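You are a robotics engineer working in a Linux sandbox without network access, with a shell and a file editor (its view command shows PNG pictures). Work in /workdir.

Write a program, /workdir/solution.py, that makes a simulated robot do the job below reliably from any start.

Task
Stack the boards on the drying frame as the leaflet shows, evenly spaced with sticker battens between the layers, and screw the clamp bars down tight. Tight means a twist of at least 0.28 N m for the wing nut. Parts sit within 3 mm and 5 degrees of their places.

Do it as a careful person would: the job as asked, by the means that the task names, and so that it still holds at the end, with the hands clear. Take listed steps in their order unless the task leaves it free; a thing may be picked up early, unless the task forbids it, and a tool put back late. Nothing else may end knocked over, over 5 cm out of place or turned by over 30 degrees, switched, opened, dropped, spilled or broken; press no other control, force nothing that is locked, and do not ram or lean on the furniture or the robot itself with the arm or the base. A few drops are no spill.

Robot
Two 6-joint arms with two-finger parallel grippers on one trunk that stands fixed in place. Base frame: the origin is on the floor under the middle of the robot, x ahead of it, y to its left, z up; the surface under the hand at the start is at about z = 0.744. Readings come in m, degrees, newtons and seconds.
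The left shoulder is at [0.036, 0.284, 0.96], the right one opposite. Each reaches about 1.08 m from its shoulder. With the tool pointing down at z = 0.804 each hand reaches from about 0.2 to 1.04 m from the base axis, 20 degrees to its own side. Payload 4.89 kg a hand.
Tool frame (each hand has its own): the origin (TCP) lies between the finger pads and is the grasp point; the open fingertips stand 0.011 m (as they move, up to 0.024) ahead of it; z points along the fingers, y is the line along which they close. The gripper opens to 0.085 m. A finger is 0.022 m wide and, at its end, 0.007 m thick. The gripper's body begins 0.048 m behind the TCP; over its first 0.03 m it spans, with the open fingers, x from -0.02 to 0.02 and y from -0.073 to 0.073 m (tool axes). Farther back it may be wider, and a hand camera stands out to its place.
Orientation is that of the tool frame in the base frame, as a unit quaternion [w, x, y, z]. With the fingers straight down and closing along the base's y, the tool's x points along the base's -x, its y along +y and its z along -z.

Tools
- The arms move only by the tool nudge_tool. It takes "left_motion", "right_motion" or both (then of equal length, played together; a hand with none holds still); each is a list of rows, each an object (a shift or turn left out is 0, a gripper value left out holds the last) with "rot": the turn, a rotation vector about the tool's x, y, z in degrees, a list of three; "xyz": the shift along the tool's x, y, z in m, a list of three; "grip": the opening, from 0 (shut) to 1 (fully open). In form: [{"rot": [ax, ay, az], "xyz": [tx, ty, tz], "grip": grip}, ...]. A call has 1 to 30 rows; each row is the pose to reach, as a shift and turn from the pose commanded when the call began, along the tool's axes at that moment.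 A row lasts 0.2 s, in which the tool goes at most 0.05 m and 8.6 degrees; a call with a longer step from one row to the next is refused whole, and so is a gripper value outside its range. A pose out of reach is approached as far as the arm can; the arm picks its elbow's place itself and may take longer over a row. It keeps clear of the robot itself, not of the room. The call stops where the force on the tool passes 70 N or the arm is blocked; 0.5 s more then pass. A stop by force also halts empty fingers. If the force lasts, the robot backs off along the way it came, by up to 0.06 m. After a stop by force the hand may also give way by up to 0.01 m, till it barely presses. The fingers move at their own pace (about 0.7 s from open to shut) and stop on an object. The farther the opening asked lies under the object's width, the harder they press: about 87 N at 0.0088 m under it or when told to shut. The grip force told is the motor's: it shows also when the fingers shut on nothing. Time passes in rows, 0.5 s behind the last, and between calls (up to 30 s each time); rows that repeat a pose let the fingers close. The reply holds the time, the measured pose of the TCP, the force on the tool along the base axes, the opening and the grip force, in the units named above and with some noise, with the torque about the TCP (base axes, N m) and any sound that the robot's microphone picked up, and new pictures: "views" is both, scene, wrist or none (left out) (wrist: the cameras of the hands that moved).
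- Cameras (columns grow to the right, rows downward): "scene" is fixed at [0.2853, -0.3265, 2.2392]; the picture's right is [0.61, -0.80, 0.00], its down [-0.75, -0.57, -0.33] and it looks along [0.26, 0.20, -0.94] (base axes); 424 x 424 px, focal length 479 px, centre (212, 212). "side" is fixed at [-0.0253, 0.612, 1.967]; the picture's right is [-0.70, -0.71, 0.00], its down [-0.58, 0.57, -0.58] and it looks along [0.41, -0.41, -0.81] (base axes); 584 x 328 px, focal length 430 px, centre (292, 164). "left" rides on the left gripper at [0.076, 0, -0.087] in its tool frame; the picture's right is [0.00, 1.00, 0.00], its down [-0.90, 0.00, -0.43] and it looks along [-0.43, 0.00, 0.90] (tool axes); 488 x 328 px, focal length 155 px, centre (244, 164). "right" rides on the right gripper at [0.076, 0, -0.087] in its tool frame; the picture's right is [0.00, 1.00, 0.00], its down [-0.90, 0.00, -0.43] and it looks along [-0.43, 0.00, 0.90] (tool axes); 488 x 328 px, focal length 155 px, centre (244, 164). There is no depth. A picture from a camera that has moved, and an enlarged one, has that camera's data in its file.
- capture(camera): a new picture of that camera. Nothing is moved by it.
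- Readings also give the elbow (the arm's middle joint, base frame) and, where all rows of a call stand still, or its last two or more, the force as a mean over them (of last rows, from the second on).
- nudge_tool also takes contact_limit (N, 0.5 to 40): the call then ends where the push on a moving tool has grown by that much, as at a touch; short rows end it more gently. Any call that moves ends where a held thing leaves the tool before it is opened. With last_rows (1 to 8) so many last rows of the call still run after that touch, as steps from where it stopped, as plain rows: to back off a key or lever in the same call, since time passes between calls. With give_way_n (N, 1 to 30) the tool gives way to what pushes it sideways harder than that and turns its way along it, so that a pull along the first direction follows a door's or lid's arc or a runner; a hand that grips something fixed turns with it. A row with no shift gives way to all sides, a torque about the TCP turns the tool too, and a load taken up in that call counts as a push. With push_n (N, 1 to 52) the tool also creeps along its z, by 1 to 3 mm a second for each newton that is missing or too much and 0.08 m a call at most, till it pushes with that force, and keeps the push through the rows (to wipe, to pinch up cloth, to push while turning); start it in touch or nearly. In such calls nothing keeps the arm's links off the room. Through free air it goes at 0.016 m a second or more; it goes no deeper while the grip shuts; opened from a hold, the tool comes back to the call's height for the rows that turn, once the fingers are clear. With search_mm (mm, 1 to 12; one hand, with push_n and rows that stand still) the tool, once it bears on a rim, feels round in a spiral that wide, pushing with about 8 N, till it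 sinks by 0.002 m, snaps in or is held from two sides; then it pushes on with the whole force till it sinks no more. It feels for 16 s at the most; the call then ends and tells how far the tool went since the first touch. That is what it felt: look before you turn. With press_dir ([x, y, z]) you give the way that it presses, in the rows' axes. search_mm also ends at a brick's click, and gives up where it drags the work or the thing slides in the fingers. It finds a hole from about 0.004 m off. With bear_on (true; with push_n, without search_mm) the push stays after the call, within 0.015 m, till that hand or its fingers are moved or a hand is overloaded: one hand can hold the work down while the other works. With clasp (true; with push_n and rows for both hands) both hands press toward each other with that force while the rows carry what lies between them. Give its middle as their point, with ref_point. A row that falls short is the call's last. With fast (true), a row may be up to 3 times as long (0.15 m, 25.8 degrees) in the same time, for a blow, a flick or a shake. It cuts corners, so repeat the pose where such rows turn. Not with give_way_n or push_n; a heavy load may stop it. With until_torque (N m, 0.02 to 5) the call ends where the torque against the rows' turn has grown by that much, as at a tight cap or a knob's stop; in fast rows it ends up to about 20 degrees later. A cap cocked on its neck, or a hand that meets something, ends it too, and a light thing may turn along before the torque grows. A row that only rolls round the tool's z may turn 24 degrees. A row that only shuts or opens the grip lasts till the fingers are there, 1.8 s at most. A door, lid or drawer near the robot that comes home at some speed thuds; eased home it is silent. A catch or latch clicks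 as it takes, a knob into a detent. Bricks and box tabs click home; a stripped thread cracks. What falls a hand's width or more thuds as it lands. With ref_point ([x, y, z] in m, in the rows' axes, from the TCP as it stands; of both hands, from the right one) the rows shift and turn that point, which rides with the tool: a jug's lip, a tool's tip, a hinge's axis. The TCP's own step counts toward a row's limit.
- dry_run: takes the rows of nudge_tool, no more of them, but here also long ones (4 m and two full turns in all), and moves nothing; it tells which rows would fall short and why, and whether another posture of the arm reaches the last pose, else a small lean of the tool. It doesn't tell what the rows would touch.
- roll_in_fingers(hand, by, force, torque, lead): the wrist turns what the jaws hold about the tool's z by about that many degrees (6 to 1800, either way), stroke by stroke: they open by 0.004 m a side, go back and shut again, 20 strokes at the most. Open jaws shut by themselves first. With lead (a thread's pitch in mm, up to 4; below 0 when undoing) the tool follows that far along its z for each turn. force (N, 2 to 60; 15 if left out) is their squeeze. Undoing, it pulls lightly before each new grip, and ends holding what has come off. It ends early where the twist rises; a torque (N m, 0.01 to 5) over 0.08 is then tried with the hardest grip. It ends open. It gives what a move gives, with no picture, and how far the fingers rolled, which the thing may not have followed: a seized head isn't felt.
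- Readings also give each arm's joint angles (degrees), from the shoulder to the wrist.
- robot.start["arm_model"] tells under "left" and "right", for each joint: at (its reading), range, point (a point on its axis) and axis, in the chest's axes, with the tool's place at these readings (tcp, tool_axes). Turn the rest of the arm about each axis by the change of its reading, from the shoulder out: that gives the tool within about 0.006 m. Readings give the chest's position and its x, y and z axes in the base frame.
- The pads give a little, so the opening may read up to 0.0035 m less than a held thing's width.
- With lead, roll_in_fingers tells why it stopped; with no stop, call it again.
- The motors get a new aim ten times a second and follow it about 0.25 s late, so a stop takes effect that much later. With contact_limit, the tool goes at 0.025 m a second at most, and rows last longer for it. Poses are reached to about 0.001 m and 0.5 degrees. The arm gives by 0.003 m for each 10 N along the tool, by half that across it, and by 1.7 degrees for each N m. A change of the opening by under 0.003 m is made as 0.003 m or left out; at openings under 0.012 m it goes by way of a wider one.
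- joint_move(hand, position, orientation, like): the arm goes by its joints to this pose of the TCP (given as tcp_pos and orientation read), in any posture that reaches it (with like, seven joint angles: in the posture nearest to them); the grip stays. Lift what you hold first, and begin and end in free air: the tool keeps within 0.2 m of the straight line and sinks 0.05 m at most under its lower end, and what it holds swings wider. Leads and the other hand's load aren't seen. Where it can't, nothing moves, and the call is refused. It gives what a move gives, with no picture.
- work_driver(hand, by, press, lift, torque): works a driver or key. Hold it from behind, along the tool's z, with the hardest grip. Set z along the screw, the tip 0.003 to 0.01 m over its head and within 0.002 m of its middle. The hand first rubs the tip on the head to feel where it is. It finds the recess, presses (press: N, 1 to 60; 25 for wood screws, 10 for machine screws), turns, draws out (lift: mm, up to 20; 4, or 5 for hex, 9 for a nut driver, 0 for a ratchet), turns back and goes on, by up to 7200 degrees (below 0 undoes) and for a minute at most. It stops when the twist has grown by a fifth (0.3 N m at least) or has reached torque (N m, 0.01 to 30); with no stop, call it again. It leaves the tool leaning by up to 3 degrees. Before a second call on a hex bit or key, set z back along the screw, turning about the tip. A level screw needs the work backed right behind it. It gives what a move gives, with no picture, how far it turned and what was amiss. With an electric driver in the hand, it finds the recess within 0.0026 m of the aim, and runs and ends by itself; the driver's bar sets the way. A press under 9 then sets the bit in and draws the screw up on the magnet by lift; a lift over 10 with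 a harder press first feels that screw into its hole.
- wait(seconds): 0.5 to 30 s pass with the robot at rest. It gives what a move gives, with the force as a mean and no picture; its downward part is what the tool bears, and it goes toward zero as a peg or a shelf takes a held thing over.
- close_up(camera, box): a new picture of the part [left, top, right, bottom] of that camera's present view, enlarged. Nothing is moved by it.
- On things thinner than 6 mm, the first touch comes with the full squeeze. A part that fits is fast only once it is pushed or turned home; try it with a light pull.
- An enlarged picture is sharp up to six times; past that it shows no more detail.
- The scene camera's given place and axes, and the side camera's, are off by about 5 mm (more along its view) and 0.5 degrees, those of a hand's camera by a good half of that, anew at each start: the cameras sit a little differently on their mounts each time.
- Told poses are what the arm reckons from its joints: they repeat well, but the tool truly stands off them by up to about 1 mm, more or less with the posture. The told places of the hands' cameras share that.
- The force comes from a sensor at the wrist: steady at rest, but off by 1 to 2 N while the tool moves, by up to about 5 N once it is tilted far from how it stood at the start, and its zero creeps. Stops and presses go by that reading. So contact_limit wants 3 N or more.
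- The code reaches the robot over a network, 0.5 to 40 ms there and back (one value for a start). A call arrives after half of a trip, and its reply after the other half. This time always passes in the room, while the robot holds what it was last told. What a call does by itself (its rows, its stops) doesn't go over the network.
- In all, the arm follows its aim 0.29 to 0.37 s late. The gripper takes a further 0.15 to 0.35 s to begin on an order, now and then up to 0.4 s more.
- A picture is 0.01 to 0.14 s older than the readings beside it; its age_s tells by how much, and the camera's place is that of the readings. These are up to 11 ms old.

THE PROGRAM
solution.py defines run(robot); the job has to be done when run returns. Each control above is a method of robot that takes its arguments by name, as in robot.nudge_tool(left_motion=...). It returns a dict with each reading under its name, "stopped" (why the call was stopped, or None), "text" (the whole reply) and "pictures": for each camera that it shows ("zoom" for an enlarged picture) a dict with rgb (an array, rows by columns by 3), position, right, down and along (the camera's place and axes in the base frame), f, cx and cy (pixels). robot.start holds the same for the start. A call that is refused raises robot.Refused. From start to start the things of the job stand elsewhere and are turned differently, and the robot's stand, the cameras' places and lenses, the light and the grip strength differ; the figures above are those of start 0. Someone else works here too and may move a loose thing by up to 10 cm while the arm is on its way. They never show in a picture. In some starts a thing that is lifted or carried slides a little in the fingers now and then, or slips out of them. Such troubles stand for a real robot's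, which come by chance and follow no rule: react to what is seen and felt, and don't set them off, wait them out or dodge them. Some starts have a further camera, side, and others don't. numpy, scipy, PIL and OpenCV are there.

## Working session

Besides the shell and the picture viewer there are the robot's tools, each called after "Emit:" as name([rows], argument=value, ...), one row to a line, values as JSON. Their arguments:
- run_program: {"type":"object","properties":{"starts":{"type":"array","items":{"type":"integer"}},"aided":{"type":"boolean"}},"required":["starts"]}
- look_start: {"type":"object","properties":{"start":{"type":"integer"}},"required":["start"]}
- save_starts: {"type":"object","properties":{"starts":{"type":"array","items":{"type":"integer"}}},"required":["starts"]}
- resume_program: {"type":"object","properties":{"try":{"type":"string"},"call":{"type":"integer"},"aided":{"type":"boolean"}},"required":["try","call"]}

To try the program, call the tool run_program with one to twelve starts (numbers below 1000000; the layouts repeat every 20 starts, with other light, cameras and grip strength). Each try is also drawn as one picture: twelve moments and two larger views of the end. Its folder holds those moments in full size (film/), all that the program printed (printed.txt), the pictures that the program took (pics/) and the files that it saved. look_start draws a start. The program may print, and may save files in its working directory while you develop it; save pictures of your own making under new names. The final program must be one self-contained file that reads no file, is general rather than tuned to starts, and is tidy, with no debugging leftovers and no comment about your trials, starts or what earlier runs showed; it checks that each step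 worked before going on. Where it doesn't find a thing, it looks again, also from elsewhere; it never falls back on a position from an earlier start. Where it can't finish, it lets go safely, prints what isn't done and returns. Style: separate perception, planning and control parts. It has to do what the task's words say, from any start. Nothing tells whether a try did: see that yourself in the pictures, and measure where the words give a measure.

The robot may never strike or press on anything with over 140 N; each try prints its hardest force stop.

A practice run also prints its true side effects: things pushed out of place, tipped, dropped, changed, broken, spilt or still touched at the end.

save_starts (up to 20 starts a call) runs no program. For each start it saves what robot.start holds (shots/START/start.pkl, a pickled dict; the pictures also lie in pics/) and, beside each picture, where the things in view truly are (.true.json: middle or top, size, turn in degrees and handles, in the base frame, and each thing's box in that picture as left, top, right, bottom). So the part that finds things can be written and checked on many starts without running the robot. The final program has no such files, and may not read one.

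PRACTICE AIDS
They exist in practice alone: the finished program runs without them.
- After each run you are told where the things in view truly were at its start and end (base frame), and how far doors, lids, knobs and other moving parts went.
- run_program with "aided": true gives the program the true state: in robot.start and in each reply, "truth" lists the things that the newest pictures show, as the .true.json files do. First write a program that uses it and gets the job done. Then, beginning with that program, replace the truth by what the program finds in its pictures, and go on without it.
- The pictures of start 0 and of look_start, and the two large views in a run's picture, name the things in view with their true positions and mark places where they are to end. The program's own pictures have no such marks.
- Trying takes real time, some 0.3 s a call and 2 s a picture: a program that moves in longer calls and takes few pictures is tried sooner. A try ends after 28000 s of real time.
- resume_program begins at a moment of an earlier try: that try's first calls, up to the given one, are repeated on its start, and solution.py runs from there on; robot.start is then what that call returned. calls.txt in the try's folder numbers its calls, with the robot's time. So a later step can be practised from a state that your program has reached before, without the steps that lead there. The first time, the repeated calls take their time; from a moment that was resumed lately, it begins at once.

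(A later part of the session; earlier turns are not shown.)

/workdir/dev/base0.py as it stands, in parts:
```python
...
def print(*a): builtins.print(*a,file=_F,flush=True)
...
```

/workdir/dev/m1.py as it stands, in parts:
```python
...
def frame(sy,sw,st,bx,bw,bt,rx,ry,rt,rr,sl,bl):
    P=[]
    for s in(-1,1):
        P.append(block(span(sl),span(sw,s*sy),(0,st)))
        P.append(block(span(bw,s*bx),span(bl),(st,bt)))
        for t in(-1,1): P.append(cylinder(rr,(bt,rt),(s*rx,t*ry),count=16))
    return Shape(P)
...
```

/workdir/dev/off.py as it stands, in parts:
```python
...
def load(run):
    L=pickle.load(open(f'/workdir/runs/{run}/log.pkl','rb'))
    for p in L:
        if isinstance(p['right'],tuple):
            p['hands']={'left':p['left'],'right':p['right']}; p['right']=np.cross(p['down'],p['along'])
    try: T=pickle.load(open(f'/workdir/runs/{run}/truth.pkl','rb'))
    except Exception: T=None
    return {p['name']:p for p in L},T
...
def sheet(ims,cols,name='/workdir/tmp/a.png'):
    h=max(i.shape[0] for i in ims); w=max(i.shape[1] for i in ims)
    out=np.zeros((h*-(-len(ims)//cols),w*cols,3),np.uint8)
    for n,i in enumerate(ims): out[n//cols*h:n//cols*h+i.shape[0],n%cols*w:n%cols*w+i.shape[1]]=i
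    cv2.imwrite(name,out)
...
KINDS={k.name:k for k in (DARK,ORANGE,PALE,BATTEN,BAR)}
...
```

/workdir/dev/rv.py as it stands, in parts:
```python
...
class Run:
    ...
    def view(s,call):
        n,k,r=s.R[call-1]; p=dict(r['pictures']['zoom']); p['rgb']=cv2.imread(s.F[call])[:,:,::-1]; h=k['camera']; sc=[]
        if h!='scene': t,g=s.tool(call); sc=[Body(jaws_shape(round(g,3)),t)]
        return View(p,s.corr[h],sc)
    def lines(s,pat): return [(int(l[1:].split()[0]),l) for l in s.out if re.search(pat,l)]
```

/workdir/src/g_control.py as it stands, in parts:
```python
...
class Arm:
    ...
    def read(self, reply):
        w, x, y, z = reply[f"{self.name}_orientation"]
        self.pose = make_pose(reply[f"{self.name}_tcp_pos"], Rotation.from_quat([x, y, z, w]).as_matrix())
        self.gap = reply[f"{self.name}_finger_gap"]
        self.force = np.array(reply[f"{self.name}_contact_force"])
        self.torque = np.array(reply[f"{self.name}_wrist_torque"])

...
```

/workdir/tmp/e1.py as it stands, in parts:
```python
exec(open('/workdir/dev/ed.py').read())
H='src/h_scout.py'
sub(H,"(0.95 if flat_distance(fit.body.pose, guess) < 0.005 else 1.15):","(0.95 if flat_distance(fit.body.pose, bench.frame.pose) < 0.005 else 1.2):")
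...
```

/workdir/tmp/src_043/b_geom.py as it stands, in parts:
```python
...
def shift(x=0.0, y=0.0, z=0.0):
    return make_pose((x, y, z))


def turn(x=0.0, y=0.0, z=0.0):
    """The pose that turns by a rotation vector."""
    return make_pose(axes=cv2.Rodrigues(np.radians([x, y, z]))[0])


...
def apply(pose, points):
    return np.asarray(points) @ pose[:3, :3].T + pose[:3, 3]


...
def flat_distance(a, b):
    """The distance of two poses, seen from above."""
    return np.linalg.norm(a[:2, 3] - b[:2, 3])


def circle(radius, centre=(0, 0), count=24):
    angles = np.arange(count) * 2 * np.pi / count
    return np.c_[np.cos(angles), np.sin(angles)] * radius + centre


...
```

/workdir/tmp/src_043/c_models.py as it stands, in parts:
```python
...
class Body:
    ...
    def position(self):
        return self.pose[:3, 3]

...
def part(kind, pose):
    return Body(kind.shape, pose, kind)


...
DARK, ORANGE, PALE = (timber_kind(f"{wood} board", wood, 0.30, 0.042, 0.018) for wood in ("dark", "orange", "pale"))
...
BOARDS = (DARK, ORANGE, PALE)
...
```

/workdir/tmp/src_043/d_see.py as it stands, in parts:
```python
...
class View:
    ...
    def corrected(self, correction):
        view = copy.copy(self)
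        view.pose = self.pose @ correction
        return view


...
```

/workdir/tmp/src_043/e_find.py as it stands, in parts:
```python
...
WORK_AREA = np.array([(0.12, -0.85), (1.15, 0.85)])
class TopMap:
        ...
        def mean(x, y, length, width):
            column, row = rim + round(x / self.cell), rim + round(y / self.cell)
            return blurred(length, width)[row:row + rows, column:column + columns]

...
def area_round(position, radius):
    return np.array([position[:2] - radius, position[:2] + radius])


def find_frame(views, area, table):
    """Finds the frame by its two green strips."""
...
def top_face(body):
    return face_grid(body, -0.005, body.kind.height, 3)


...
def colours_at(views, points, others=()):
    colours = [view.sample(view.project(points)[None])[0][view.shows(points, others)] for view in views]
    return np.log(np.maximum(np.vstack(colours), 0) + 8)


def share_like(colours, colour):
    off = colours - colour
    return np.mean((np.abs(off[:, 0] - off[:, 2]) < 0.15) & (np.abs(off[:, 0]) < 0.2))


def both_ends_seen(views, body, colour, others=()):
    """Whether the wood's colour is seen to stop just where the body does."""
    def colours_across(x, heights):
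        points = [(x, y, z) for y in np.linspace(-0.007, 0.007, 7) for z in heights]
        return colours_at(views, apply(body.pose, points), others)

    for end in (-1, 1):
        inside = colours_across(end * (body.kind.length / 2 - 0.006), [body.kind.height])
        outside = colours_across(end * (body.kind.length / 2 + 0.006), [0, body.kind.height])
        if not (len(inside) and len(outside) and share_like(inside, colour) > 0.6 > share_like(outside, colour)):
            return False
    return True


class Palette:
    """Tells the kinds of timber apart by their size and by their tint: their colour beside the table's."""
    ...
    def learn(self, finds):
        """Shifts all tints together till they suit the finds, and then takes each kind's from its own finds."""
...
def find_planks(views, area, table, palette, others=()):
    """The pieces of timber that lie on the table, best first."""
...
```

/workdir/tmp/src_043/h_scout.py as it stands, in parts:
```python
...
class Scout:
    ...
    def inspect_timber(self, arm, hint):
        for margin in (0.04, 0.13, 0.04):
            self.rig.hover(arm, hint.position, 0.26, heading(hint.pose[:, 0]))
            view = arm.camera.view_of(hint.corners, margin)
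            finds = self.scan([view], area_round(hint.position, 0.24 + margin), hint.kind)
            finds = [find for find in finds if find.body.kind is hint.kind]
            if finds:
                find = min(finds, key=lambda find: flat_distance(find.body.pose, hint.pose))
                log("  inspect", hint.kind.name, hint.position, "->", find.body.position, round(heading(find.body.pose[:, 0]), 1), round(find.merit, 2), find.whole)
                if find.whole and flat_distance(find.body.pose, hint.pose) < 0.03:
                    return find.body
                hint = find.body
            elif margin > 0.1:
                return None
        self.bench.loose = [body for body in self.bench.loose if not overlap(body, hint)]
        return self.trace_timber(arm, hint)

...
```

```bash
cd /workdir && cat > tmp/q20.py <<'E'
exec(open('/workdir/dev/rv.py').read())
r=Run('044_start425')
ims=[cv2.imread(r.dir+'/pics/000_scene.png')]+[cv2.imread(r.F[c]) for c in (282,284,286,288) if c in r.F]
ims=[cv2.resize(i,(int(i.shape[1]*328/i.shape[0]),328)) for i in ims]
W=488*3; rows=[np.hstack(ims[:3]),np.hstack(ims[3:])]
cv2.imwrite('/workdir/tmp/a.png',np.vstack([np.pad(x,((0,0),(0,W-x.shape[1]),(0,0))) for x in rows]))
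views=[r.view(c) for c in (37,38,39,40)]
class P(Palette):
    def oddness(s,k,t): return super().oddness(k,t)*0.01
p=Palette()
for f in find_planks(views,WORK_AREA,r.table,P(),[r.frame]): print(f.body.kind.name,f.body.position.round(2),round(f.merit,2),f.whole,f.tint.round(2),round(p.oddness(f.body.kind,f.tint),1))
E
python3 tmp/q20.py; sed -n '83,94p' runs/044_start425/out.txt | cut -c1-170 | head -4
```

```text
dark board [0.64 0.33 0.73] 0.76 True [0.57 0.23 0.  ] 2.6
orange board [0.41 0.29 0.73] 0.73 False [0.65 0.17 0.4 ] 2.5
orange board [0.56 0.34 0.73] 0.65 False [0.54 0.12 0.44] 2.2
dark board [ 0.48 -0.42  0.73] 0.62 True [ 0.57  0.23 -0.03] 2.5
dark board [0.33 0.3  0.73] 0.61 True [ 0.56  0.23 -0.08] 2.3
orange board [0.76 0.4  0.73] 0.59 False [0.58 0.13 0.43] 2.2
pale board [0.46 0.33 0.73] 0.53 True [ 0.11 -0.05  0.42] 1.3
clamp bar [ 0.87 -0.2   0.73] 0.51 True [ 0.42  0.33 -0.16] 2.7
pale board [0.7  0.34 0.73] 0.46 True [ 0.13 -0.05  0.41] 1.3
clamp bar [ 0.83 -0.31  0.73] 0.46 True [ 0.4   0.31 -0.1 ] 2.2
sticker batten [ 0.69 -0.35  0.73] 0.4 True [ 0.05 -0.02  0.38] 0.9
sticker batten [ 0.79 -0.32  0.73] 0.39 True [ 0.04 -0.02  0.36] 1.2
sticker batten [ 0.73 -0.33  0.73] 0.39 True [ 0.02 -0.03  0.39] 1.4
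pale board [ 0.58 -0.38  0.73] 0.39 True [ 0.1  -0.06  0.42] 1.4
sticker batten [ 0.65 -0.4   0.73] 0.34 True [-0.01 -0.05  0.42] 1.8
[186 361s] SLOT 5 orange board
[190 375s]   inspect orange board [0.4092 0.2775 0.7329] -> [0.4092 0.2775 0.7329] 103.2 0.8 True
[191 375s]   grasp 2.36 left [0.05   0.     0.0282] [ 0.  0. -1.] 0.049 room 0.0008 roll 84
[193 380s]   still there 1.0 1.0 [-0.  -0.1  0.2]mm [-0.03  0.02  0.01]deg
```

View /workdir/tmp/a.png

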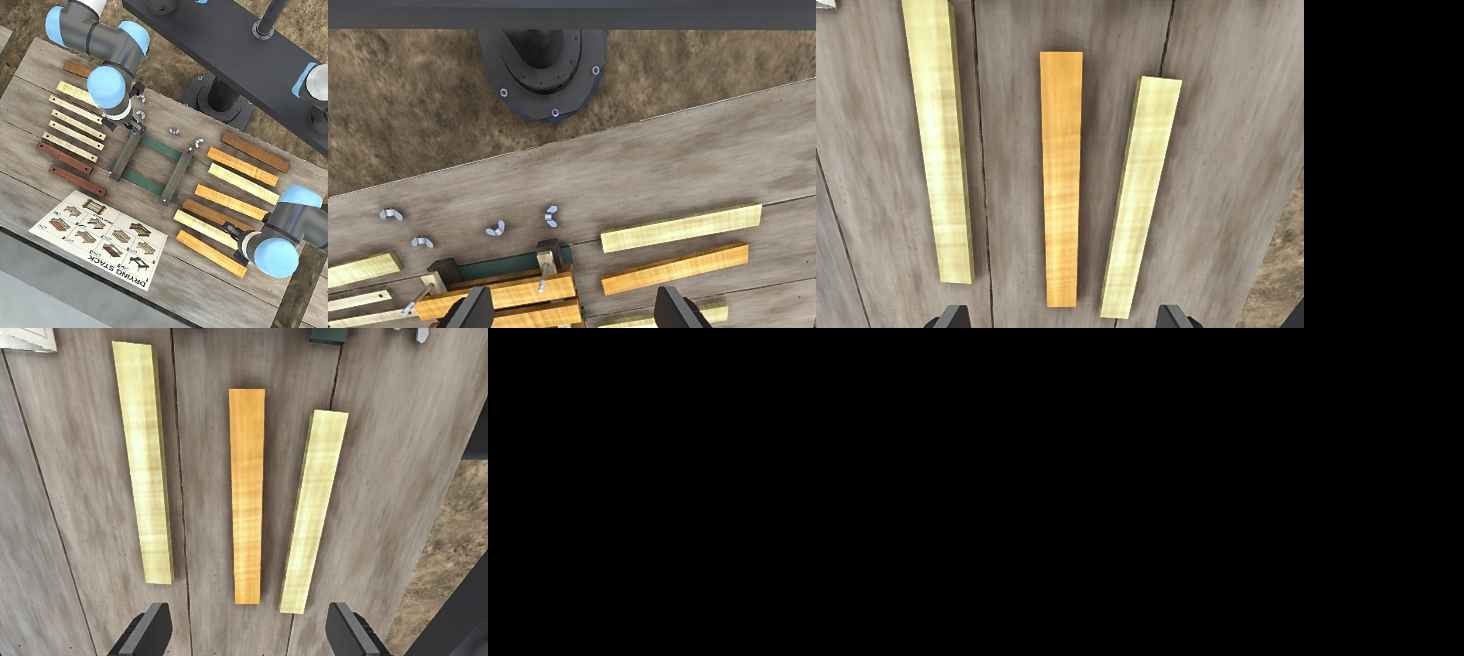

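```bash
cd /workdir && sed -n 260,325p src/e_find.py; cat dev/off.py; ls shots | wc -l; ls dev
```

```text
        random = np.random.default_rng(0)
        points = random.uniform(low, high, (100000, 3))
        return self.best_line_near(random.choice(points[np.argsort(-self.density(points))[:1200]], (8000, 2)), 0.02)

    def best_line_near(self, ends, spread):
        """The two ends of the line, as long as the piece, that runs through most of the wood."""
        random, along = np.random.default_rng(0), np.linspace(*span(0.96 * self.kind.length), 20)[:, None]
        for share in (1, 0.6, 0.35, 0.2, 0.1, 0.05, 0):
            directions = unit(ends[:, 1] - ends[:, 0])
            lines = ends.mean(1, keepdims=True) + along * directions[:, None]
            merits = self.density(lines).mean(1) * (1 - directions[:, 2] ** 2) * (lines[..., 2].min(1) > self.table)
            best = lines[np.argsort(-merits)[:30]][:, [0, -1]]
            ends = random.choice(best, 3000) + share * spread * random.normal(size=(3000, 2, 3))
        return best[0]


def plank_along(kind, ends, roll=0.0):
    """The piece of timber whose upper face has a line for its middle, rolled about its own length."""
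    way = ends[1] - ends[0]
    return centred(kind, shift(*ends.mean(0) - 0.008 * UP) @ turn(z=heading(way))
                   @ turn(y=angle_between(way, UP) - 90) @ turn(x=roll))


def fit_fallen_plank(views, kind, lines, known):
    """Fits a piece of timber that lies along one of these lines, whichever way it has rolled."""
    freedom = np.array([0.008, 0.002, 0.004, 6, 1.5, 0.7])
    fits = [Fit(plank_along(kind, ends, roll)) for ends in lines for roll in np.arange(-3, 5) * 22.5]
    for share, kept in ((1, 4), (1, 3), (0.5, 1)):
        fits = [fit_edges(views, fit.body, share * freedom, known) for fit in fits]
        fits = sorted(fits, key=lambda fit: -fit.strength * fit.quality)[:kept]
    return fits[0]


def find_fallen_plank(views, last, area, table, palette, known):
    """Finds a piece of timber in any attitude: as it was last seen, on its edge, across others or on the stack."""
    def is_wood(colours):
        return np.float32(palette.suits(kind, colours @ Palette.TINT - table_tint))

    def rated(fit):
        middle_line = np.outer(np.linspace(-0.45, 0.45, 30), (kind.length, 0, 0))
        wood = is_wood(colours_at(views, apply(upper_face(fit.body)[0], middle_line), known))
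        merit = fit.quality * min(1.6 * wood.sum() / max(len(wood), 20), 1)
        log("  fallen", kind.name, round(fit.support, 2), round(fit.end_support, 2), round(merit, 2), fit.body.middle - (0, 0, table), fit.body.pose[2, :3])
        merit *= not any(overlap(fit.body, body) for body in alike)
        return Find(fit.body, merit if fit.body.bottom > table - 0.004 else 0.6 * merit)

    kind = last.kind
    alike = [body for body in known if body.kind and body.kind.wood == kind.wood]
    table_tint = TopMap(views, area, table, 0.0025, known).colour_beside(known) @ Palette.TINT
    woods = [is_wood(np.log(view.image + 8)) for view in views]
    unexplained = [wood * (1 - view.covered_by(known, lambda body: 0.75 if body in alike else 0.15))
                   for view, wood in zip(views, woods)]
    finds = [rated(fit_edges(views, last, (0.004, 0.002, 0.001, 0.5, 0.5, 0.7), known))]
    while len(finds) < 4 and finds[-1].merit < 0.88:
        rough = WoodCloud(views, unexplained, kind, table).best_line_in((*area[0], table), (*area[1], table + 0.19))
        line = WoodCloud(views, woods, kind, table).best_line_near(rough[None], 0.008)
        finds.append(rated(fit_fallen_plank(views, kind, (rough, line), known)))
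        for view, wood in zip(views, unexplained):
            wood *= 1 - view.covered_by([plank_along(kind, rough)])
    return max(finds, key=lambda find: find.merit)


def small_things(views, area, floor, others):
    """The spots on a level floor that have edges in all directions and calm round them, the most striking first."""
    top = TopMap(views, area, floor + BOSS_HEIGHT, 0.0015, others)
    inner = cv2.erode(np.float32(top.known), np.ones((5, 5)))
import glob,pickle,time,sys
_src=''.join(open(f).read() for f in sorted(glob.glob('/workdir/src/*.py')))
open('/workdir/tmp/all_src.py','w').write(_src)
exec(compile(_src,'/workdir/tmp/all_src.py','exec'))
np.set_printoptions(precision=3, suppress=True, linewidth=200)
RUNS=[f'010_start{s}' for s in (21,24,26,27,28,30,31,33,34,35,39,53)]
def load(run):
    L=pickle.load(open(f'/workdir/runs/{run}/log.pkl','rb'))
    for p in L:
        if isinstance(p['right'],tuple):
            p['hands']={'left':p['left'],'right':p['right']}; p['right']=np.cross(p['down'],p['along'])
    try: T=pickle.load(open(f'/workdir/runs/{run}/truth.pkl','rb'))
    except Exception: T=None
    return {p['name']:p for p in L},T
def mkview(p,corr=np.eye(4)):
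    sc=[]
    if p['cam'] in('left','right'):
        t,R,g=p['hands'][p['cam']]; sc=[Body(jaws_shape(round(g,3)),make_pose(t,R))]
    return View(p,corr,sc)
def draw(v,bodies,k=2,col=(0,0,255)):
    im=cv2.resize(np.clip(v.image,0,255).astype(np.uint8),None,fx=k,fy=k,interpolation=cv2.INTER_CUBIC)[:,:,::-1].copy()
    for b in bodies:
        idx=b.shape.edges_seen_from(apply(inverse(b.pose),v.eye)); P=apply(b.pose,b.shape.points[idx]); P=P[v.shows(P,[o for o in bodies if o is not b])]
        for u in (v.project(P)+0.5)*k-0.5: cv2.circle(im,(int(u[0]*16),int(u[1]*16)),10,col,-1,cv2.LINE_AA,4)
    return im
def sheet(ims,cols,name='/workdir/tmp/a.png'):
    h=max(i.shape[0] for i in ims); w=max(i.shape[1] for i in ims)
    out=np.zeros((h*-(-len(ims)//cols),w*cols,3),np.uint8)
    for n,i in enumerate(ims): out[n//cols*h:n//cols*h+i.shape[0],n%cols*w:n%cols*w+i.shape[1]]=i
    cv2.imwrite(name,out)
try: CAL=pickle.load(open('/workdir/tmp/cal.pkl','rb'))
except Exception: pass
KINDS={k.name:k for k in (DARK,ORANGE,PALE,BATTEN,BAR)}
def truebodies(T): return [part(KINDS[t['name']],shift(*t['centre'][:2],t['foot_top_z'][0])@turn(z=t['yaw'])) for t in T if t['name'] in KINDS]
def scenecorr(L,run):
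    vs=[mkview(L[f'scene{i}']) for i in range(4)]; F=Body(FRAME,CAL[run,'right'][0])
    f=find_frame(vs,area_round(F.position,0.25),F.position[2])
    c=shift(*(vs[0].pose[:3,:3].T@(F.position-f.body.position)))
    return c@fit_edges([v.corrected(c) for v in vs],F,np.zeros(6),camera_freedom=freedom_of(0.002,0.003,0.7,0.03)).correction
86
L
S
base0.py
base1.py
build.sh
calls.py
col.py
cr.py
cv.py
debug.py
drift.py
e1.py
e2.py
e3.py
e4.py
e5.py
e6.py
e7.py
ed.py
final.sh
inject.py
lc.py
lev.py
m1.py
m2.py
m3.py
m4.py
m5.py
meas.py
mk_fallen.py
mk_nutset.py
mont.py
nd.py
nh.py
np.py
off.py
pd.py
pic.py
pp.py
r1.py
r2.py
r3.py
r4.py
replay.py
resume.py
rv.py
s20.py
t1.py
t10.py
t11.py
t12.py
t13.py
t14.py
t15.py
t16.py
t17.py
t18.py
t19.py
t2.py
t20.py
t21.py
t22.py
t2b.py
t3.py
t4.py
t5.py
t6.py
t7.py
t8.py
t9.py
td.py
te.py
tl.py
tp.py
tq.py
tw.py
x0.py
x1.py
x2.py
zs.py
```

```bash
cd /workdir && cat > tmp/q21.py <<'E'
exec(open('/workdir/dev/rv.py').read())
r=Run('044_start425')
b=part(ORANGE,shift(0.5551,0.3284,r.table)@turn(z=106.1))
for c in (282,284,286):
    v=r.view(c)
    P=[(x,0,ORANGE.height) for x in np.linspace(-0.144,0.144,13)]
    C=colours_at([v],apply(b.pose,P)); print(c,'R',np.round(np.exp(C[:,0])-8),'\n   R-B',np.round(C[:,0]-C[:,2],2))
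    cs=colours_at([v],top_face(b)); m=np.median(cs,0); print('   median',np.exp(m)-8,round(m[0]-m[2],2),share_like(cs,m))
E
python3 tmp/q21.py; ls runs | wc -l; ls runs/*/rec.pkl | wc -l; ls runs/*/pics -d | wc -l; df -h /workdir | tail -1
```

```text
282 R [233. 244. 245. 245. 241. 250. 251. 251. 242. 245. 246. 237. 236.] 
   R-B [0.93 0.88 0.8  0.74 0.74 0.59 0.55 0.51 0.72 0.69 0.7  0.82 0.9 ]
   median [244.384 198.897 116.305] 0.71 0.8313253012048193
284 R [231. 245. 246. 246. 242. 251. 251. 252. 245. 247. 247. 240. 238.] 
   R-B [0.95 0.88 0.79 0.73 0.75 0.59 0.56 0.51 0.74 0.71 0.71 0.82 0.9 ]
   median [244.426 198.714 113.793] 0.73 0.8444444444444444
286 R [227. 240. 240. 243. 239. 247. 247. 248. 242. 243. 243. 236. 235.] 
   R-B [0.96 0.88 0.82 0.73 0.75 0.6  0.57 0.51 0.74 0.72 0.7  0.82 0.89]
   median [241.01  195.863 113.326] 0.72 0.7666666666666667
138
109
135
/dev/vda        252G  8.6G   73G  11% /
```

```bash
cd /workdir && cat > tmp/q22.py <<'E'
exec(open('/workdir/dev/rv.py').read())
import os
rows=[]; seen=set()
for d in sorted(glob.glob('/workdir/runs/0[2-4]*/rec.pkl'))[::-1]:
    name=d.split('/')[-2]; st=name.split('start')[-1]
    if st in seen: continue
    try: r=Run(name); r.table
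    except Exception as e: continue
    L=r.lines(r' inspect ')
    if len(L)<6: continue
    seen.add(st)
    for c,l in L:
        m=re.search(r'inspect (\w+ \w+) \[.*-> \[([-\d\. e]+)\] (-?[\d\.]+) ([\d\.]+) (\w+)',l)
        if not m or c not in r.F or (m[5]!='True' and st!='425'): continue
        b=part(KINDS[m[1]],shift(*map(float,m[2].split()))@turn(z=float(m[3])))
        v=r.view(c); cs=colours_at([v],top_face(b))
        if len(cs)<20: continue
        med=np.median(cs,0); E=[]; O=[]
        for end in(-1,1):
            f=lambda x,H: colours_at([v],apply(b.pose,[(x,y,z) for y in np.linspace(-.007,.007,7) for z in H]))
            E.append(f(end*(b.kind.length/2-0.006),[b.kind.height])); O.append(f(end*(b.kind.length/2+0.006),[0,b.kind.height]))
        rows.append((st,m[1],med,cs,E,O))
pickle.dump(rows,open('/workdir/tmp/colrows.pkl','wb')); print(len(rows),len(seen))
E
python3 tmp/q22.py; cat > tmp/q23.py <<'E'
import pickle,numpy as np,cv2
rows=pickle.load(open('/workdir/tmp/colrows.pkl','rb'))
col={'dark board':(30,60,120),'orange board':(0,140,255),'pale board':(0,200,200),'sticker batten':(200,100,0),'clamp bar':(200,0,200)}
im=np.full((620,1300,3),255,np.uint8)
def pt(p,x,y,c): cv2.circle(im,(int(p%3*430+(x-80)*2.4),int(p//3*310+300-min(y,0.58)*500)),2,c,-1)
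for p,t in enumerate(['face R-B 80%','ends R-B 60%','outside R-B 40% (if R alike)','face R 80%','ends R 60%','outside R 40% (if R-B<.3)']):
    cv2.putText(im,t,(p%3*430+5,p//3*310+15),0,0.45,(0,0,0))
    for y in (0,0.15 if p<3 else 0.2,0.3): cv2.line(im,(p%3*430,int(p//3*310+300-y*500)),(p%3*430+420,int(p//3*310+300-y*500)),(180,180,180))
    for x in (200,230): cv2.line(im,(int(p%3*430+(x-80)*2.4),p//3*310),(int(p%3*430+(x-80)*2.4),p//3*310+300),(220,220,220))
for st,k,med,cs,E,O in rows:
    R=np.exp(med[0])-8; a=lambda c:np.abs((c-med)[:,0]-(c-med)[:,2]); b=lambda c:np.abs((c-med)[:,0])
    pt(0,R,np.percentile(a(cs),80),col[k]); pt(3,R,np.percentile(b(cs),80),col[k])
    for e,o in zip(E,O):
        if len(e): pt(1,R,np.percentile(a(e),60),col[k]); pt(4,R,np.percentile(b(e),60),col[k])
        if len(o):
            if np.percentile(b(o),60)<0.25: pt(2,R,np.percentile(a(o),60),col[k])
            if np.percentile(a(o),60)<0.3: pt(5,R,np.percentile(b(o),60),col[k])
cv2.imwrite('/workdir/tmp/a.png',im)
E
python3 tmp/q23.py
```

```text
1020 69
```

View /workdir/tmp/a.png

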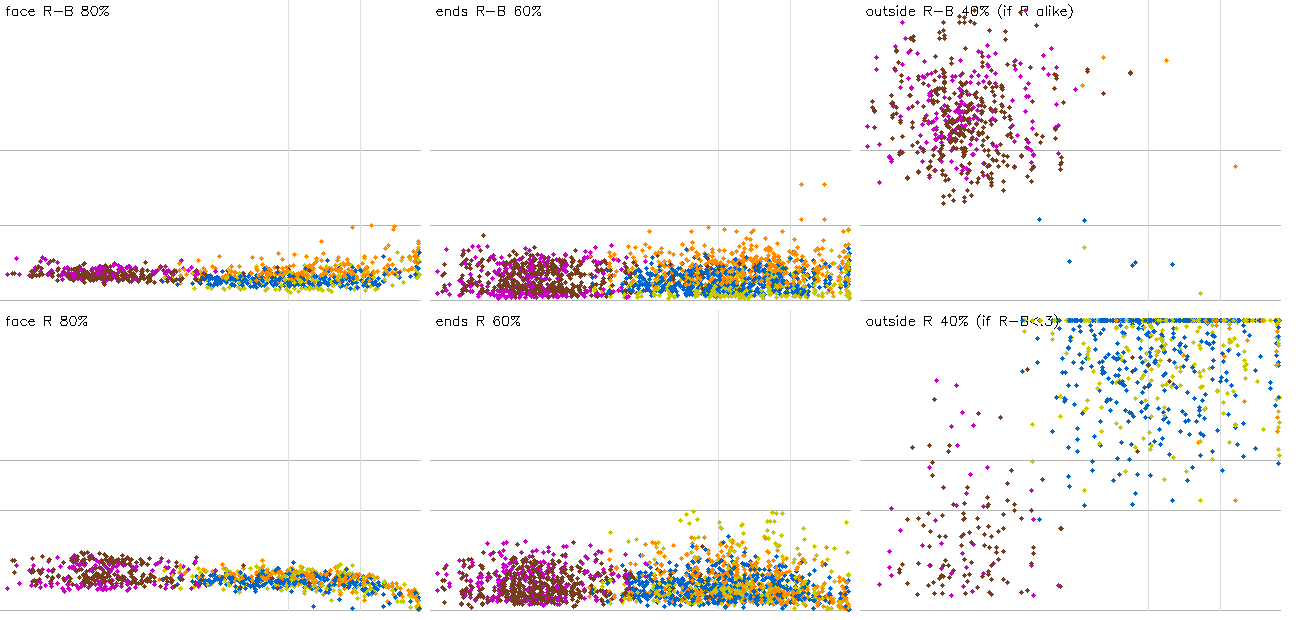

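```bash
cd /workdir && python3 - <<'E'
def sub(f,a,b):
    s=open(f).read(); assert s.count(a)==1,(f,a,s.count(a)); open(f,'w').write(s.replace(a,b))
e='src/e_find.py'; h='src/h_scout.py'
sub(e,'''def share_like(colours, colour):
    off = colours - colour
    return np.mean((np.abs(off[:, 0] - off[:, 2]) < 0.15) & (np.abs(off[:, 0]) < 0.2))
''','''def share_like(colours, colour, leeway=1.0):
    """How many of the colours pass for one wood's. On brightly lit wood the hue changes with the grain."""
    off, hue_range = (colours - colour) / leeway, np.interp(np.exp(colour[0]), (175, 235), (0.15, 0.3))
    return np.mean((np.abs(off[:, 0] - off[:, 2]) < hue_range) & (np.abs(off[:, 0]) < 0.2))
''')
sub(e,'''share_like(inside, colour) > 0.6''','''share_like(inside, colour, 1.3) > 0.6''')
sub(h,'''                hint = find.body
            elif margin > 0.1:
                return None
''','''                hint = find.body
            elif margin > 0.1:
                break
''')
E
cat > tmp/q24.py <<'E'
exec(open('/workdir/dev/rv.py').read())
from multiprocessing import Pool
class Lax(Palette):
    def __init__(s,p): s.tints=p.tints
    def oddness(s,k,t): return super().oddness(k,t)*0.4
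def job(name):
    r=Run(name); c=r.lines('leaflet scene')[0][0]
    vs=[r.view(k) for k in range(c-4,c)]
    f=find_frame(vs,area_round(r.frame.position,0.25),r.table); co=shift(*(vs[0].pose[:3,:3].T@(r.frame.position-f.body.position))); vs=[v.corrected(co) for v in vs]
    p=Palette(); p.learn([f for f in find_planks(vs,WORK_AREA,r.table,p,[r.frame]) if f.merit>0.22])
    S=find_planks(vs,WORK_AREA,r.table,p,[r.frame]); sure=[f for f in S if f.sure]
    cnt=[sum(f.body.kind is k for f in sure) for k in KINDS.values()]
    worst=[0,None]; marg=[9,None]; bad=0; nw=0
    for c,l in r.lines(' inspect ')[:4]:
        v=r.view(c); pos=np.array(re.search(r'-> \[([-\d\. e]+)\]',l)[1].split(),float)
        for f in find_planks([v],area_round(pos,0.28),r.table,Lax(p),[r.frame]):
            for s in sure:
                if flat_distance(s.body.pose,f.body.pose)<0.015 and f.merit>0.2:
                    k=s.body.kind; o=p.oddness(k,f.tint); worst=max(worst,[o,k.name],key=lambda x:x[0])
                    if k in BOARDS: marg=min(marg,[min(p.oddness(b,f.tint) for b in BOARDS if b is not k)-o,k.name],key=lambda x:x[0])
                    bad+=f.body.kind is not k
    return name,cnt,round(worst[0],1),worst[1],round(marg[0],1),marg[1],bad
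def safe(n):
    try: return job(n)
    except Exception as e: return None
names={}
for d in sorted(glob.glob('/workdir/runs/0[2-4]*/rec.pkl')):
    n=d.split('/')[-2]; t=open(d[:-7]+'out.txt').read()
    if 'leaflet scene' in t and t.count(' inspect ')>4: names[n.split('start')[-1]]=n
cv2.setNumThreads(1)
with Pool(2) as P: R=[x for x in P.map(safe,list(names.values()),1) if x]
print(len(R),'runs; odd counts:',[(x[0],x[1]) for x in R if x[1]!=[3,3,3,4,2]])
print('worst oddness',[(x[0][-3:],float(x[2]),x[3]) for x in sorted(R,key=lambda x:-x[2])[:8]])
print('least margin',[(x[0][-3:],float(x[4]),x[5],x[6]) for x in sorted(R,key=lambda x:x[4])[:8]], 'bad',sum(x[6] for x in R))
E
time OMP_NUM_THREADS=1 OPENBLAS_NUM_THREADS=1 python3 tmp/q24.py
```

```text
33 runs; odd counts: [('038_start306', [3, 3, 3, 4, 3]), ('038_start351', [3, 3, 2, 4, 2]), ('040_start401', [2, 3, 3, 4, 2]), ('040_start406', [2, 3, 3, 4, 2]), ('043_start409', [2, 3, 3, 4, 2]), ('040_start417', [1, 3, 3, 4, 2]), ('044_start421', [2, 3, 3, 4, 2]), ('044_start428', [1, 3, 3, 4, 2])]
worst oddness [('430', 3.6, 'orange board'), ('425', 2.0, 'orange board'), ('415', 1.8, 'orange board'), ('409', 1.7, 'orange board'), ('410', 1.6, 'sticker batten'), ('424', 1.5, 'orange board'), ('417', 1.4, 'sticker batten'), ('434', 1.4, 'orange board')]
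least margin [('430', -0.7, 'orange board', 2), ('410', 2.3, 'orange board', 0), ('415', 2.3, 'orange board', 0), ('425', 2.3, 'orange board', 0), ('409', 2.4, 'orange board', 0), ('434', 3.0, 'orange board', 0), ('338', 3.2, 'dark board', 0), ('421', 3.2, 'dark board', 0)] bad 2
real	6m16.449s
user	11m59.512s
sys	0m18.154s
```

```bash
cd /workdir && python3 dev/tq.py 044
```

```text
(no output)
```

View /workdir/tmp/a.png

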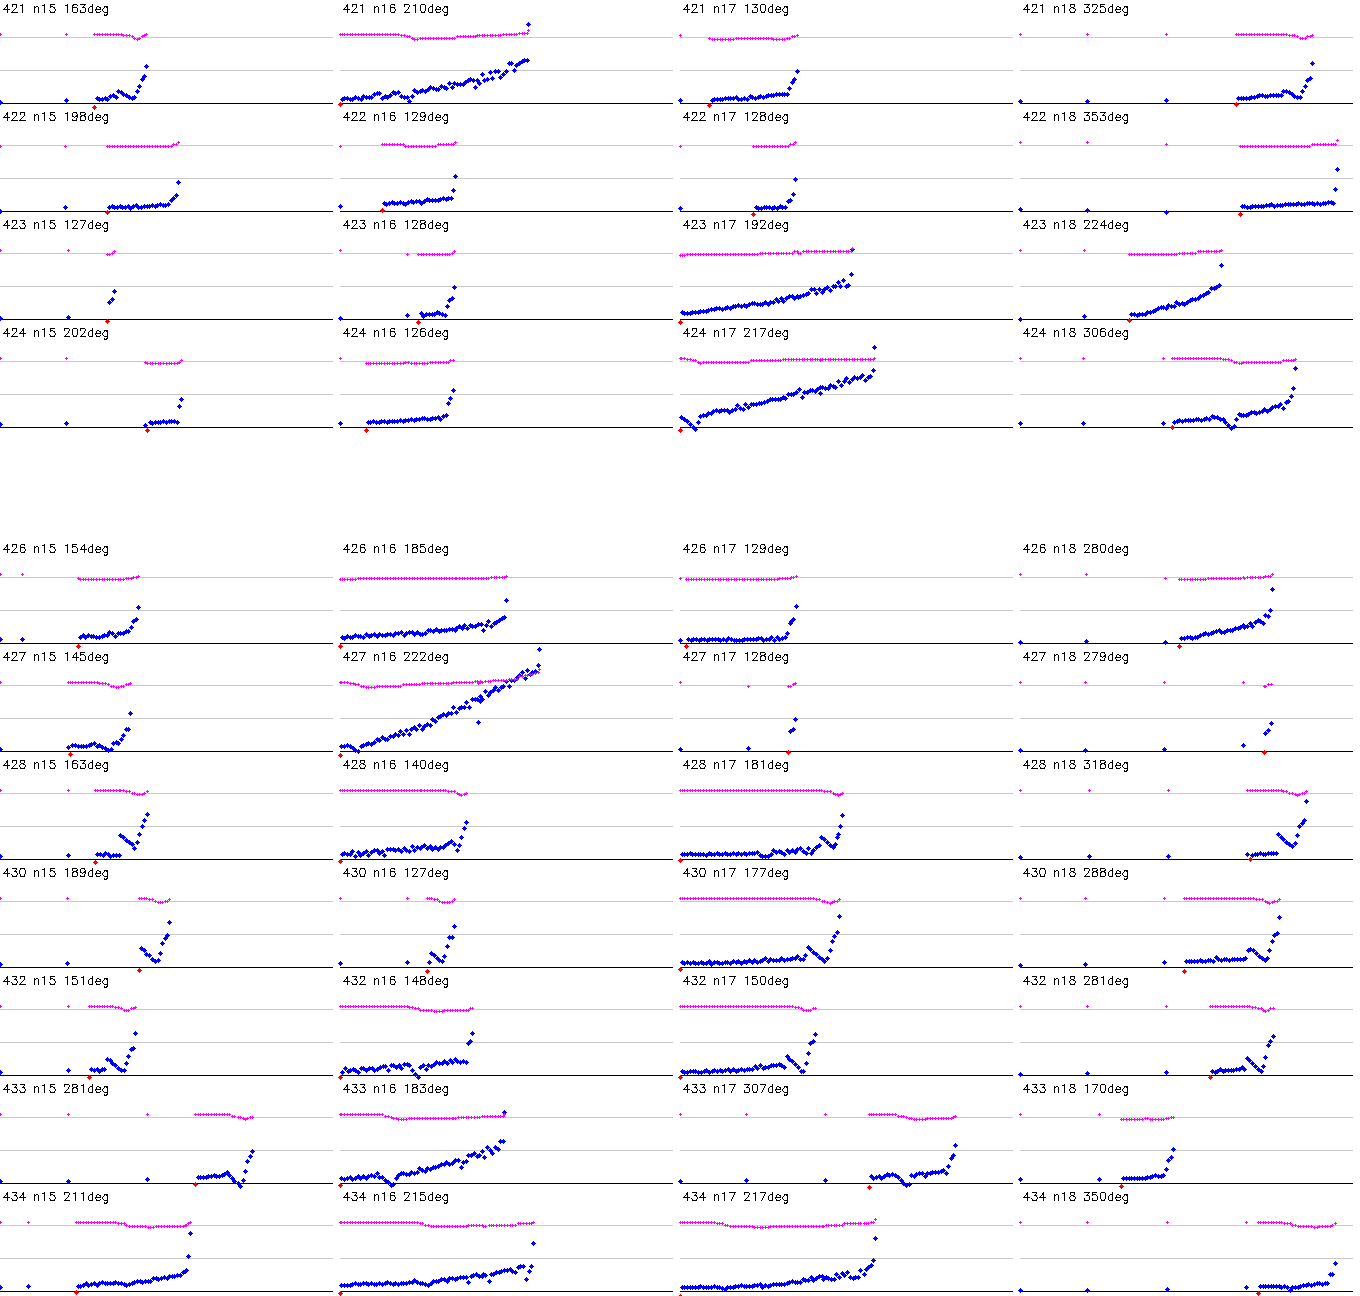

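```bash
cd /workdir && cat > tmp/q25.py <<'E'
exec(open('/workdir/dev/rv.py').read())
r=Run('044_start430'); c=r.lines('leaflet scene')[0][0]
vs=[r.view(k) for k in range(c-4,c)]
p=Palette(); F=find_planks(vs,WORK_AREA,r.table,p,[r.frame]); p.learn([f for f in F if f.merit>0.22]); print({k.name:v for k,v in p.tints.items()})
def rgb(vs,f): return np.round(np.exp(np.median(colours_at(vs,top_face(f.body)),0))-8)
for f in F:
    if f.body.kind in BOARDS: print('scene',f.body.kind.name,f.body.position[:2].round(2),f.tint.round(2),rgb(vs,f))
ims=[cv2.resize(cv2.imread(r.dir+'/pics/000_scene.png'),(328,328))]
L=r.lines(' inspect ')
for c,l in L[:3]+L[5:7]:
    v=r.view(c); pos=np.array(re.search(r'-> \[([-\d\. e]+)\]',l)[1].split(),float); ims.append(cv2.imread(r.F[c]))
    for f in find_planks([v],area_round(pos,0.28),r.table,p,[r.frame]):
        if f.body.kind in BOARDS: print(c,f.body.kind.name,f.body.position[:2].round(2),f.tint.round(2),rgb([v],f),[round(float(p.oddness(k,f.tint)),1) for k in BOARDS])
sheet(ims,3)
E
python3 tmp/q25.py
```

```text
{'dark board': array([ 0.46 ,  0.25 , -0.142]), 'orange board': array([0.449, 0.142, 0.285]), 'pale board': array([ 0.072, -0.018,  0.288]), 'sticker batten': array([0.11 , 0.02 , 0.211]), 'clamp bar': array([ 0.444,  0.297, -0.273])}
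scene orange board [0.54 0.41] [0.48 0.15 0.29] [254. 213. 140.]
scene orange board [0.68 0.4 ] [0.4  0.08 0.29] [254. 229. 153.]
scene orange board [0.9  0.34] [0.47 0.14 0.28] [254. 216. 142.]
scene dark board [0.76 0.41] [ 0.47  0.25 -0.07] [175. 132.  97.]
scene dark board [ 0.34 -0.2 ] [ 0.47  0.26 -0.12] [166. 124.  91.]
scene dark board [0.47 0.46] [ 0.45  0.25 -0.16] [159. 120.  90.]
scene pale board [0.61 0.41] [ 0.06 -0.02  0.29] [255. 254. 219.]
scene pale board [ 0.4  -0.25] [ 0.05 -0.02  0.29] [255. 254. 220.]
scene pale board [0.82 0.27] [ 0.09 -0.02  0.29] [255. 254. 212.]
scene dark board [ 0.19 -0.28] [ 0.34  0.18 -0.48] [114.  92.  71.]
scene dark board [0.3  0.55] [ 0.34  0.19 -0.36] [129. 104.  81.]
43 orange board [0.54 0.41] [0.4  0.07 0.19] [255. 240. 160.] [5.4, 2.0, 4.4]
43 dark board [0.47 0.45] [ 0.45  0.26 -0.17] [175. 135. 103.] [0.4, 5.1, 9.1]
43 pale board [0.68 0.39] [0.31 0.02 0.19] [255. 254. 177.] [6.7, 3.6, 2.9]
70 pale board [0.68 0.39] [0.32 0.03 0.15] [255. 254. 179.] [6.4, 3.4, 3.2]
70 dark board [0.76 0.4 ] [ 0.48  0.25 -0.12] [193. 152. 113.] [0.3, 4.6, 8.9]
70 orange board [0.9  0.33] [0.36 0.03 0.15] [255. 254. 172.] [6.2, 3.2, 3.6]
70 orange board [0.54 0.41] [0.37 0.04 0.15] [255. 251. 170.] [5.9, 2.9, 3.8]
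70 pale board [0.61 0.41] [-0.01  0.03  0.15] [255. 255. 251.] [8.1, 6.0, 1.9]
97 dark board [ 0.34 -0.21] [ 0.46  0.25 -0.05] [161. 133. 102.] [0.8, 4.1, 8.6]
97 pale board [ 0.4  -0.26] [0.07 0.07 0.39] [255. 255. 244.] [7.9, 4.7, 2.3]
177 orange board [0.54 0.41] [0.4  0.07 0.18] [255. 242. 160.] [5.5, 2.1, 4.3]
177 pale board [0.61 0.41] [-0.02  0.02  0.18] [255. 255. 248.] [8.4, 6.1, 1.6]
177 pale board [0.68 0.4 ] [0.31 0.02 0.18] [255. 254. 176.] [6.6, 3.5, 3.0]
179 orange board [0.54 0.41] [0.42 0.09 0.21] [254. 236. 156.] [5.1, 1.5, 4.8]
179 pale board [0.68 0.39] [0.32 0.03 0.21] [255. 252. 174.] [6.6, 3.3, 3.1]
179 pale board [0.61 0.41] [0.   0.02 0.21] [255. 255. 243.] [8.4, 5.9, 1.4]
179 dark board [0.29 0.45] [ 0.3   0.15 -0.25] [157. 137. 110.] [3.2, 5.1, 6.9]
```

View /workdir/tmp/a.png

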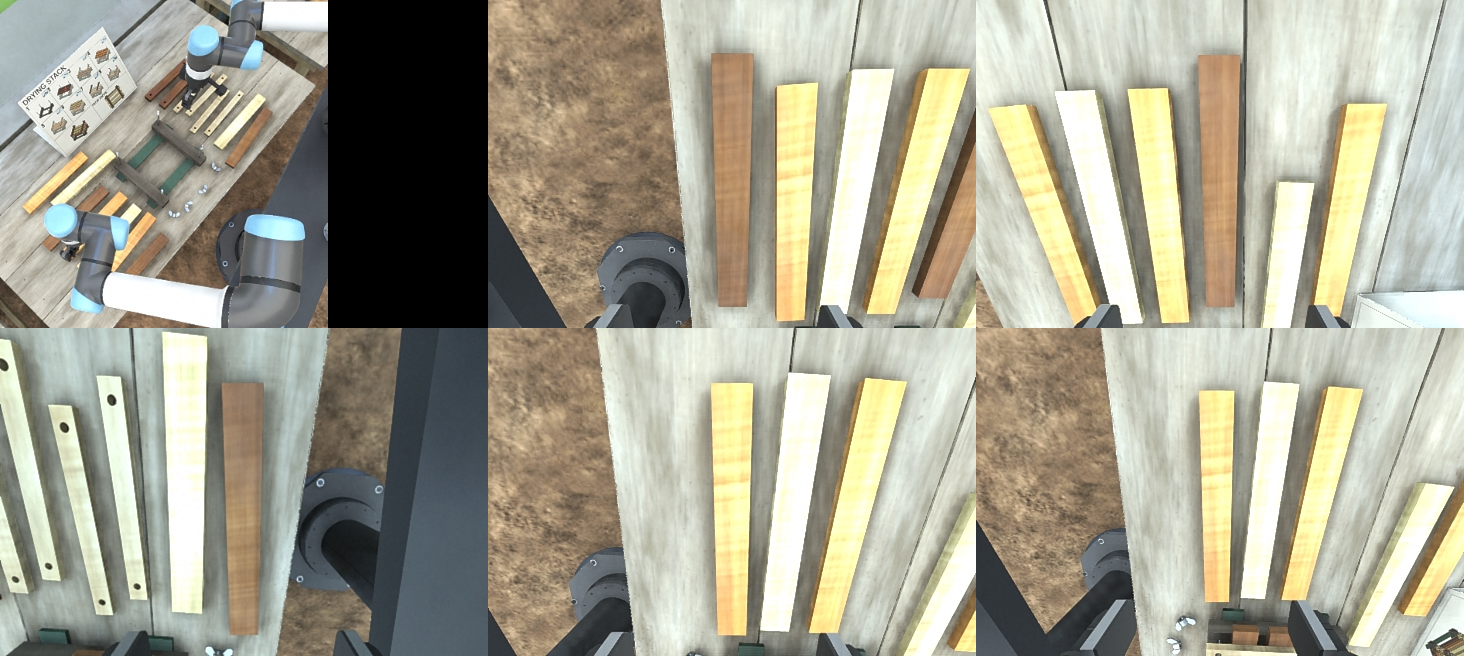

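Emit:
save_starts(starts=[1000,1001,1002,1003,1004,1005,1006,1007,1008,1009,1010,1011,1012,1013,1014,1015,1016,1017,1018,1019])

```text
shots/1000: start.pkl, pics/000_scene.true.json, pics/000_right.true.json, pics/000_left.true.json, pics/000_side.true.json
shots/1001: start.pkl, pics/000_scene.true.json, pics/000_right.true.json, pics/000_left.true.json, pics/000_side.true.json
shots/1002: start.pkl, pics/000_scene.true.json, pics/000_right.true.json, pics/000_left.true.json, pics/000_side.true.json
shots/1003: start.pkl, pics/000_scene.true.json, pics/000_right.true.json, pics/000_left.true.json, pics/000_side.true.json
shots/1004: start.pkl, pics/000_scene.true.json, pics/000_right.true.json, pics/000_left.true.json, pics/000_side.true.json
shots/1005: start.pkl, pics/000_scene.true.json, pics/000_right.true.json, pics/000_left.true.json, pics/000_side.true.json
shots/1006: start.pkl, pics/000_scene.true.json, pics/000_right.true.json, pics/000_left.true.json, pics/000_side.true.json
shots/1007: start.pkl, pics/000_scene.true.json, pics/000_right.true.json, pics/000_left.true.json, pics/000_side.true.json
shots/1008: start.pkl, pics/000_scene.true.json, pics/000_right.true.json, pics/000_left.true.json, pics/000_side.true.json
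shots/1009: start.pkl, pics/000_scene.true.json, pics/000_right.true.json, pics/000_left.true.json, pics/000_side.true.json
shots/1010: start.pkl, pics/000_scene.true.json, pics/000_right.true.json, pics/000_left.true.json, pics/000_side.true.json
shots/1011: start.pkl, pics/000_scene.true.json, pics/000_right.true.json, pics/000_left.true.json, pics/000_side.true.json
shots/1012: start.pkl, pics/000_scene.true.json, pics/000_right.true.json, pics/000_left.true.json, pics/000_side.true.json
shots/1013: start.pkl, pics/000_scene.true.json, pics/000_right.true.json, pics/000_left.true.json, pics/000_side.true.json
shots/1014: start.pkl, pics/000_scene.true.json, pics/000_right.true.json, pics/000_left.true.json, pics/000_side.true.json
shots/1015: start.pkl, pics/000_scene.true.json, pics/000_right.true.json, pics/000_left.true.json, pics/000_side.true.json
shots/1016: start.pkl, pics/000_scene.true.json, pics/000_right.true.json, pics/000_left.true.json, pics/000_side.true.json
shots/1017: start.pkl, pics/000_scene.true.json, pics/000_right.true.json, pics/000_left.true.json, pics/000_side.true.json
shots/1018: start.pkl, pics/000_scene.true.json, pics/000_right.true.json, pics/000_left.true.json, pics/000_side.true.json
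shots/1019: start.pkl, pics/000_scene.true.json, pics/000_right.true.json, pics/000_left.true.json, pics/000_side.true.json
```

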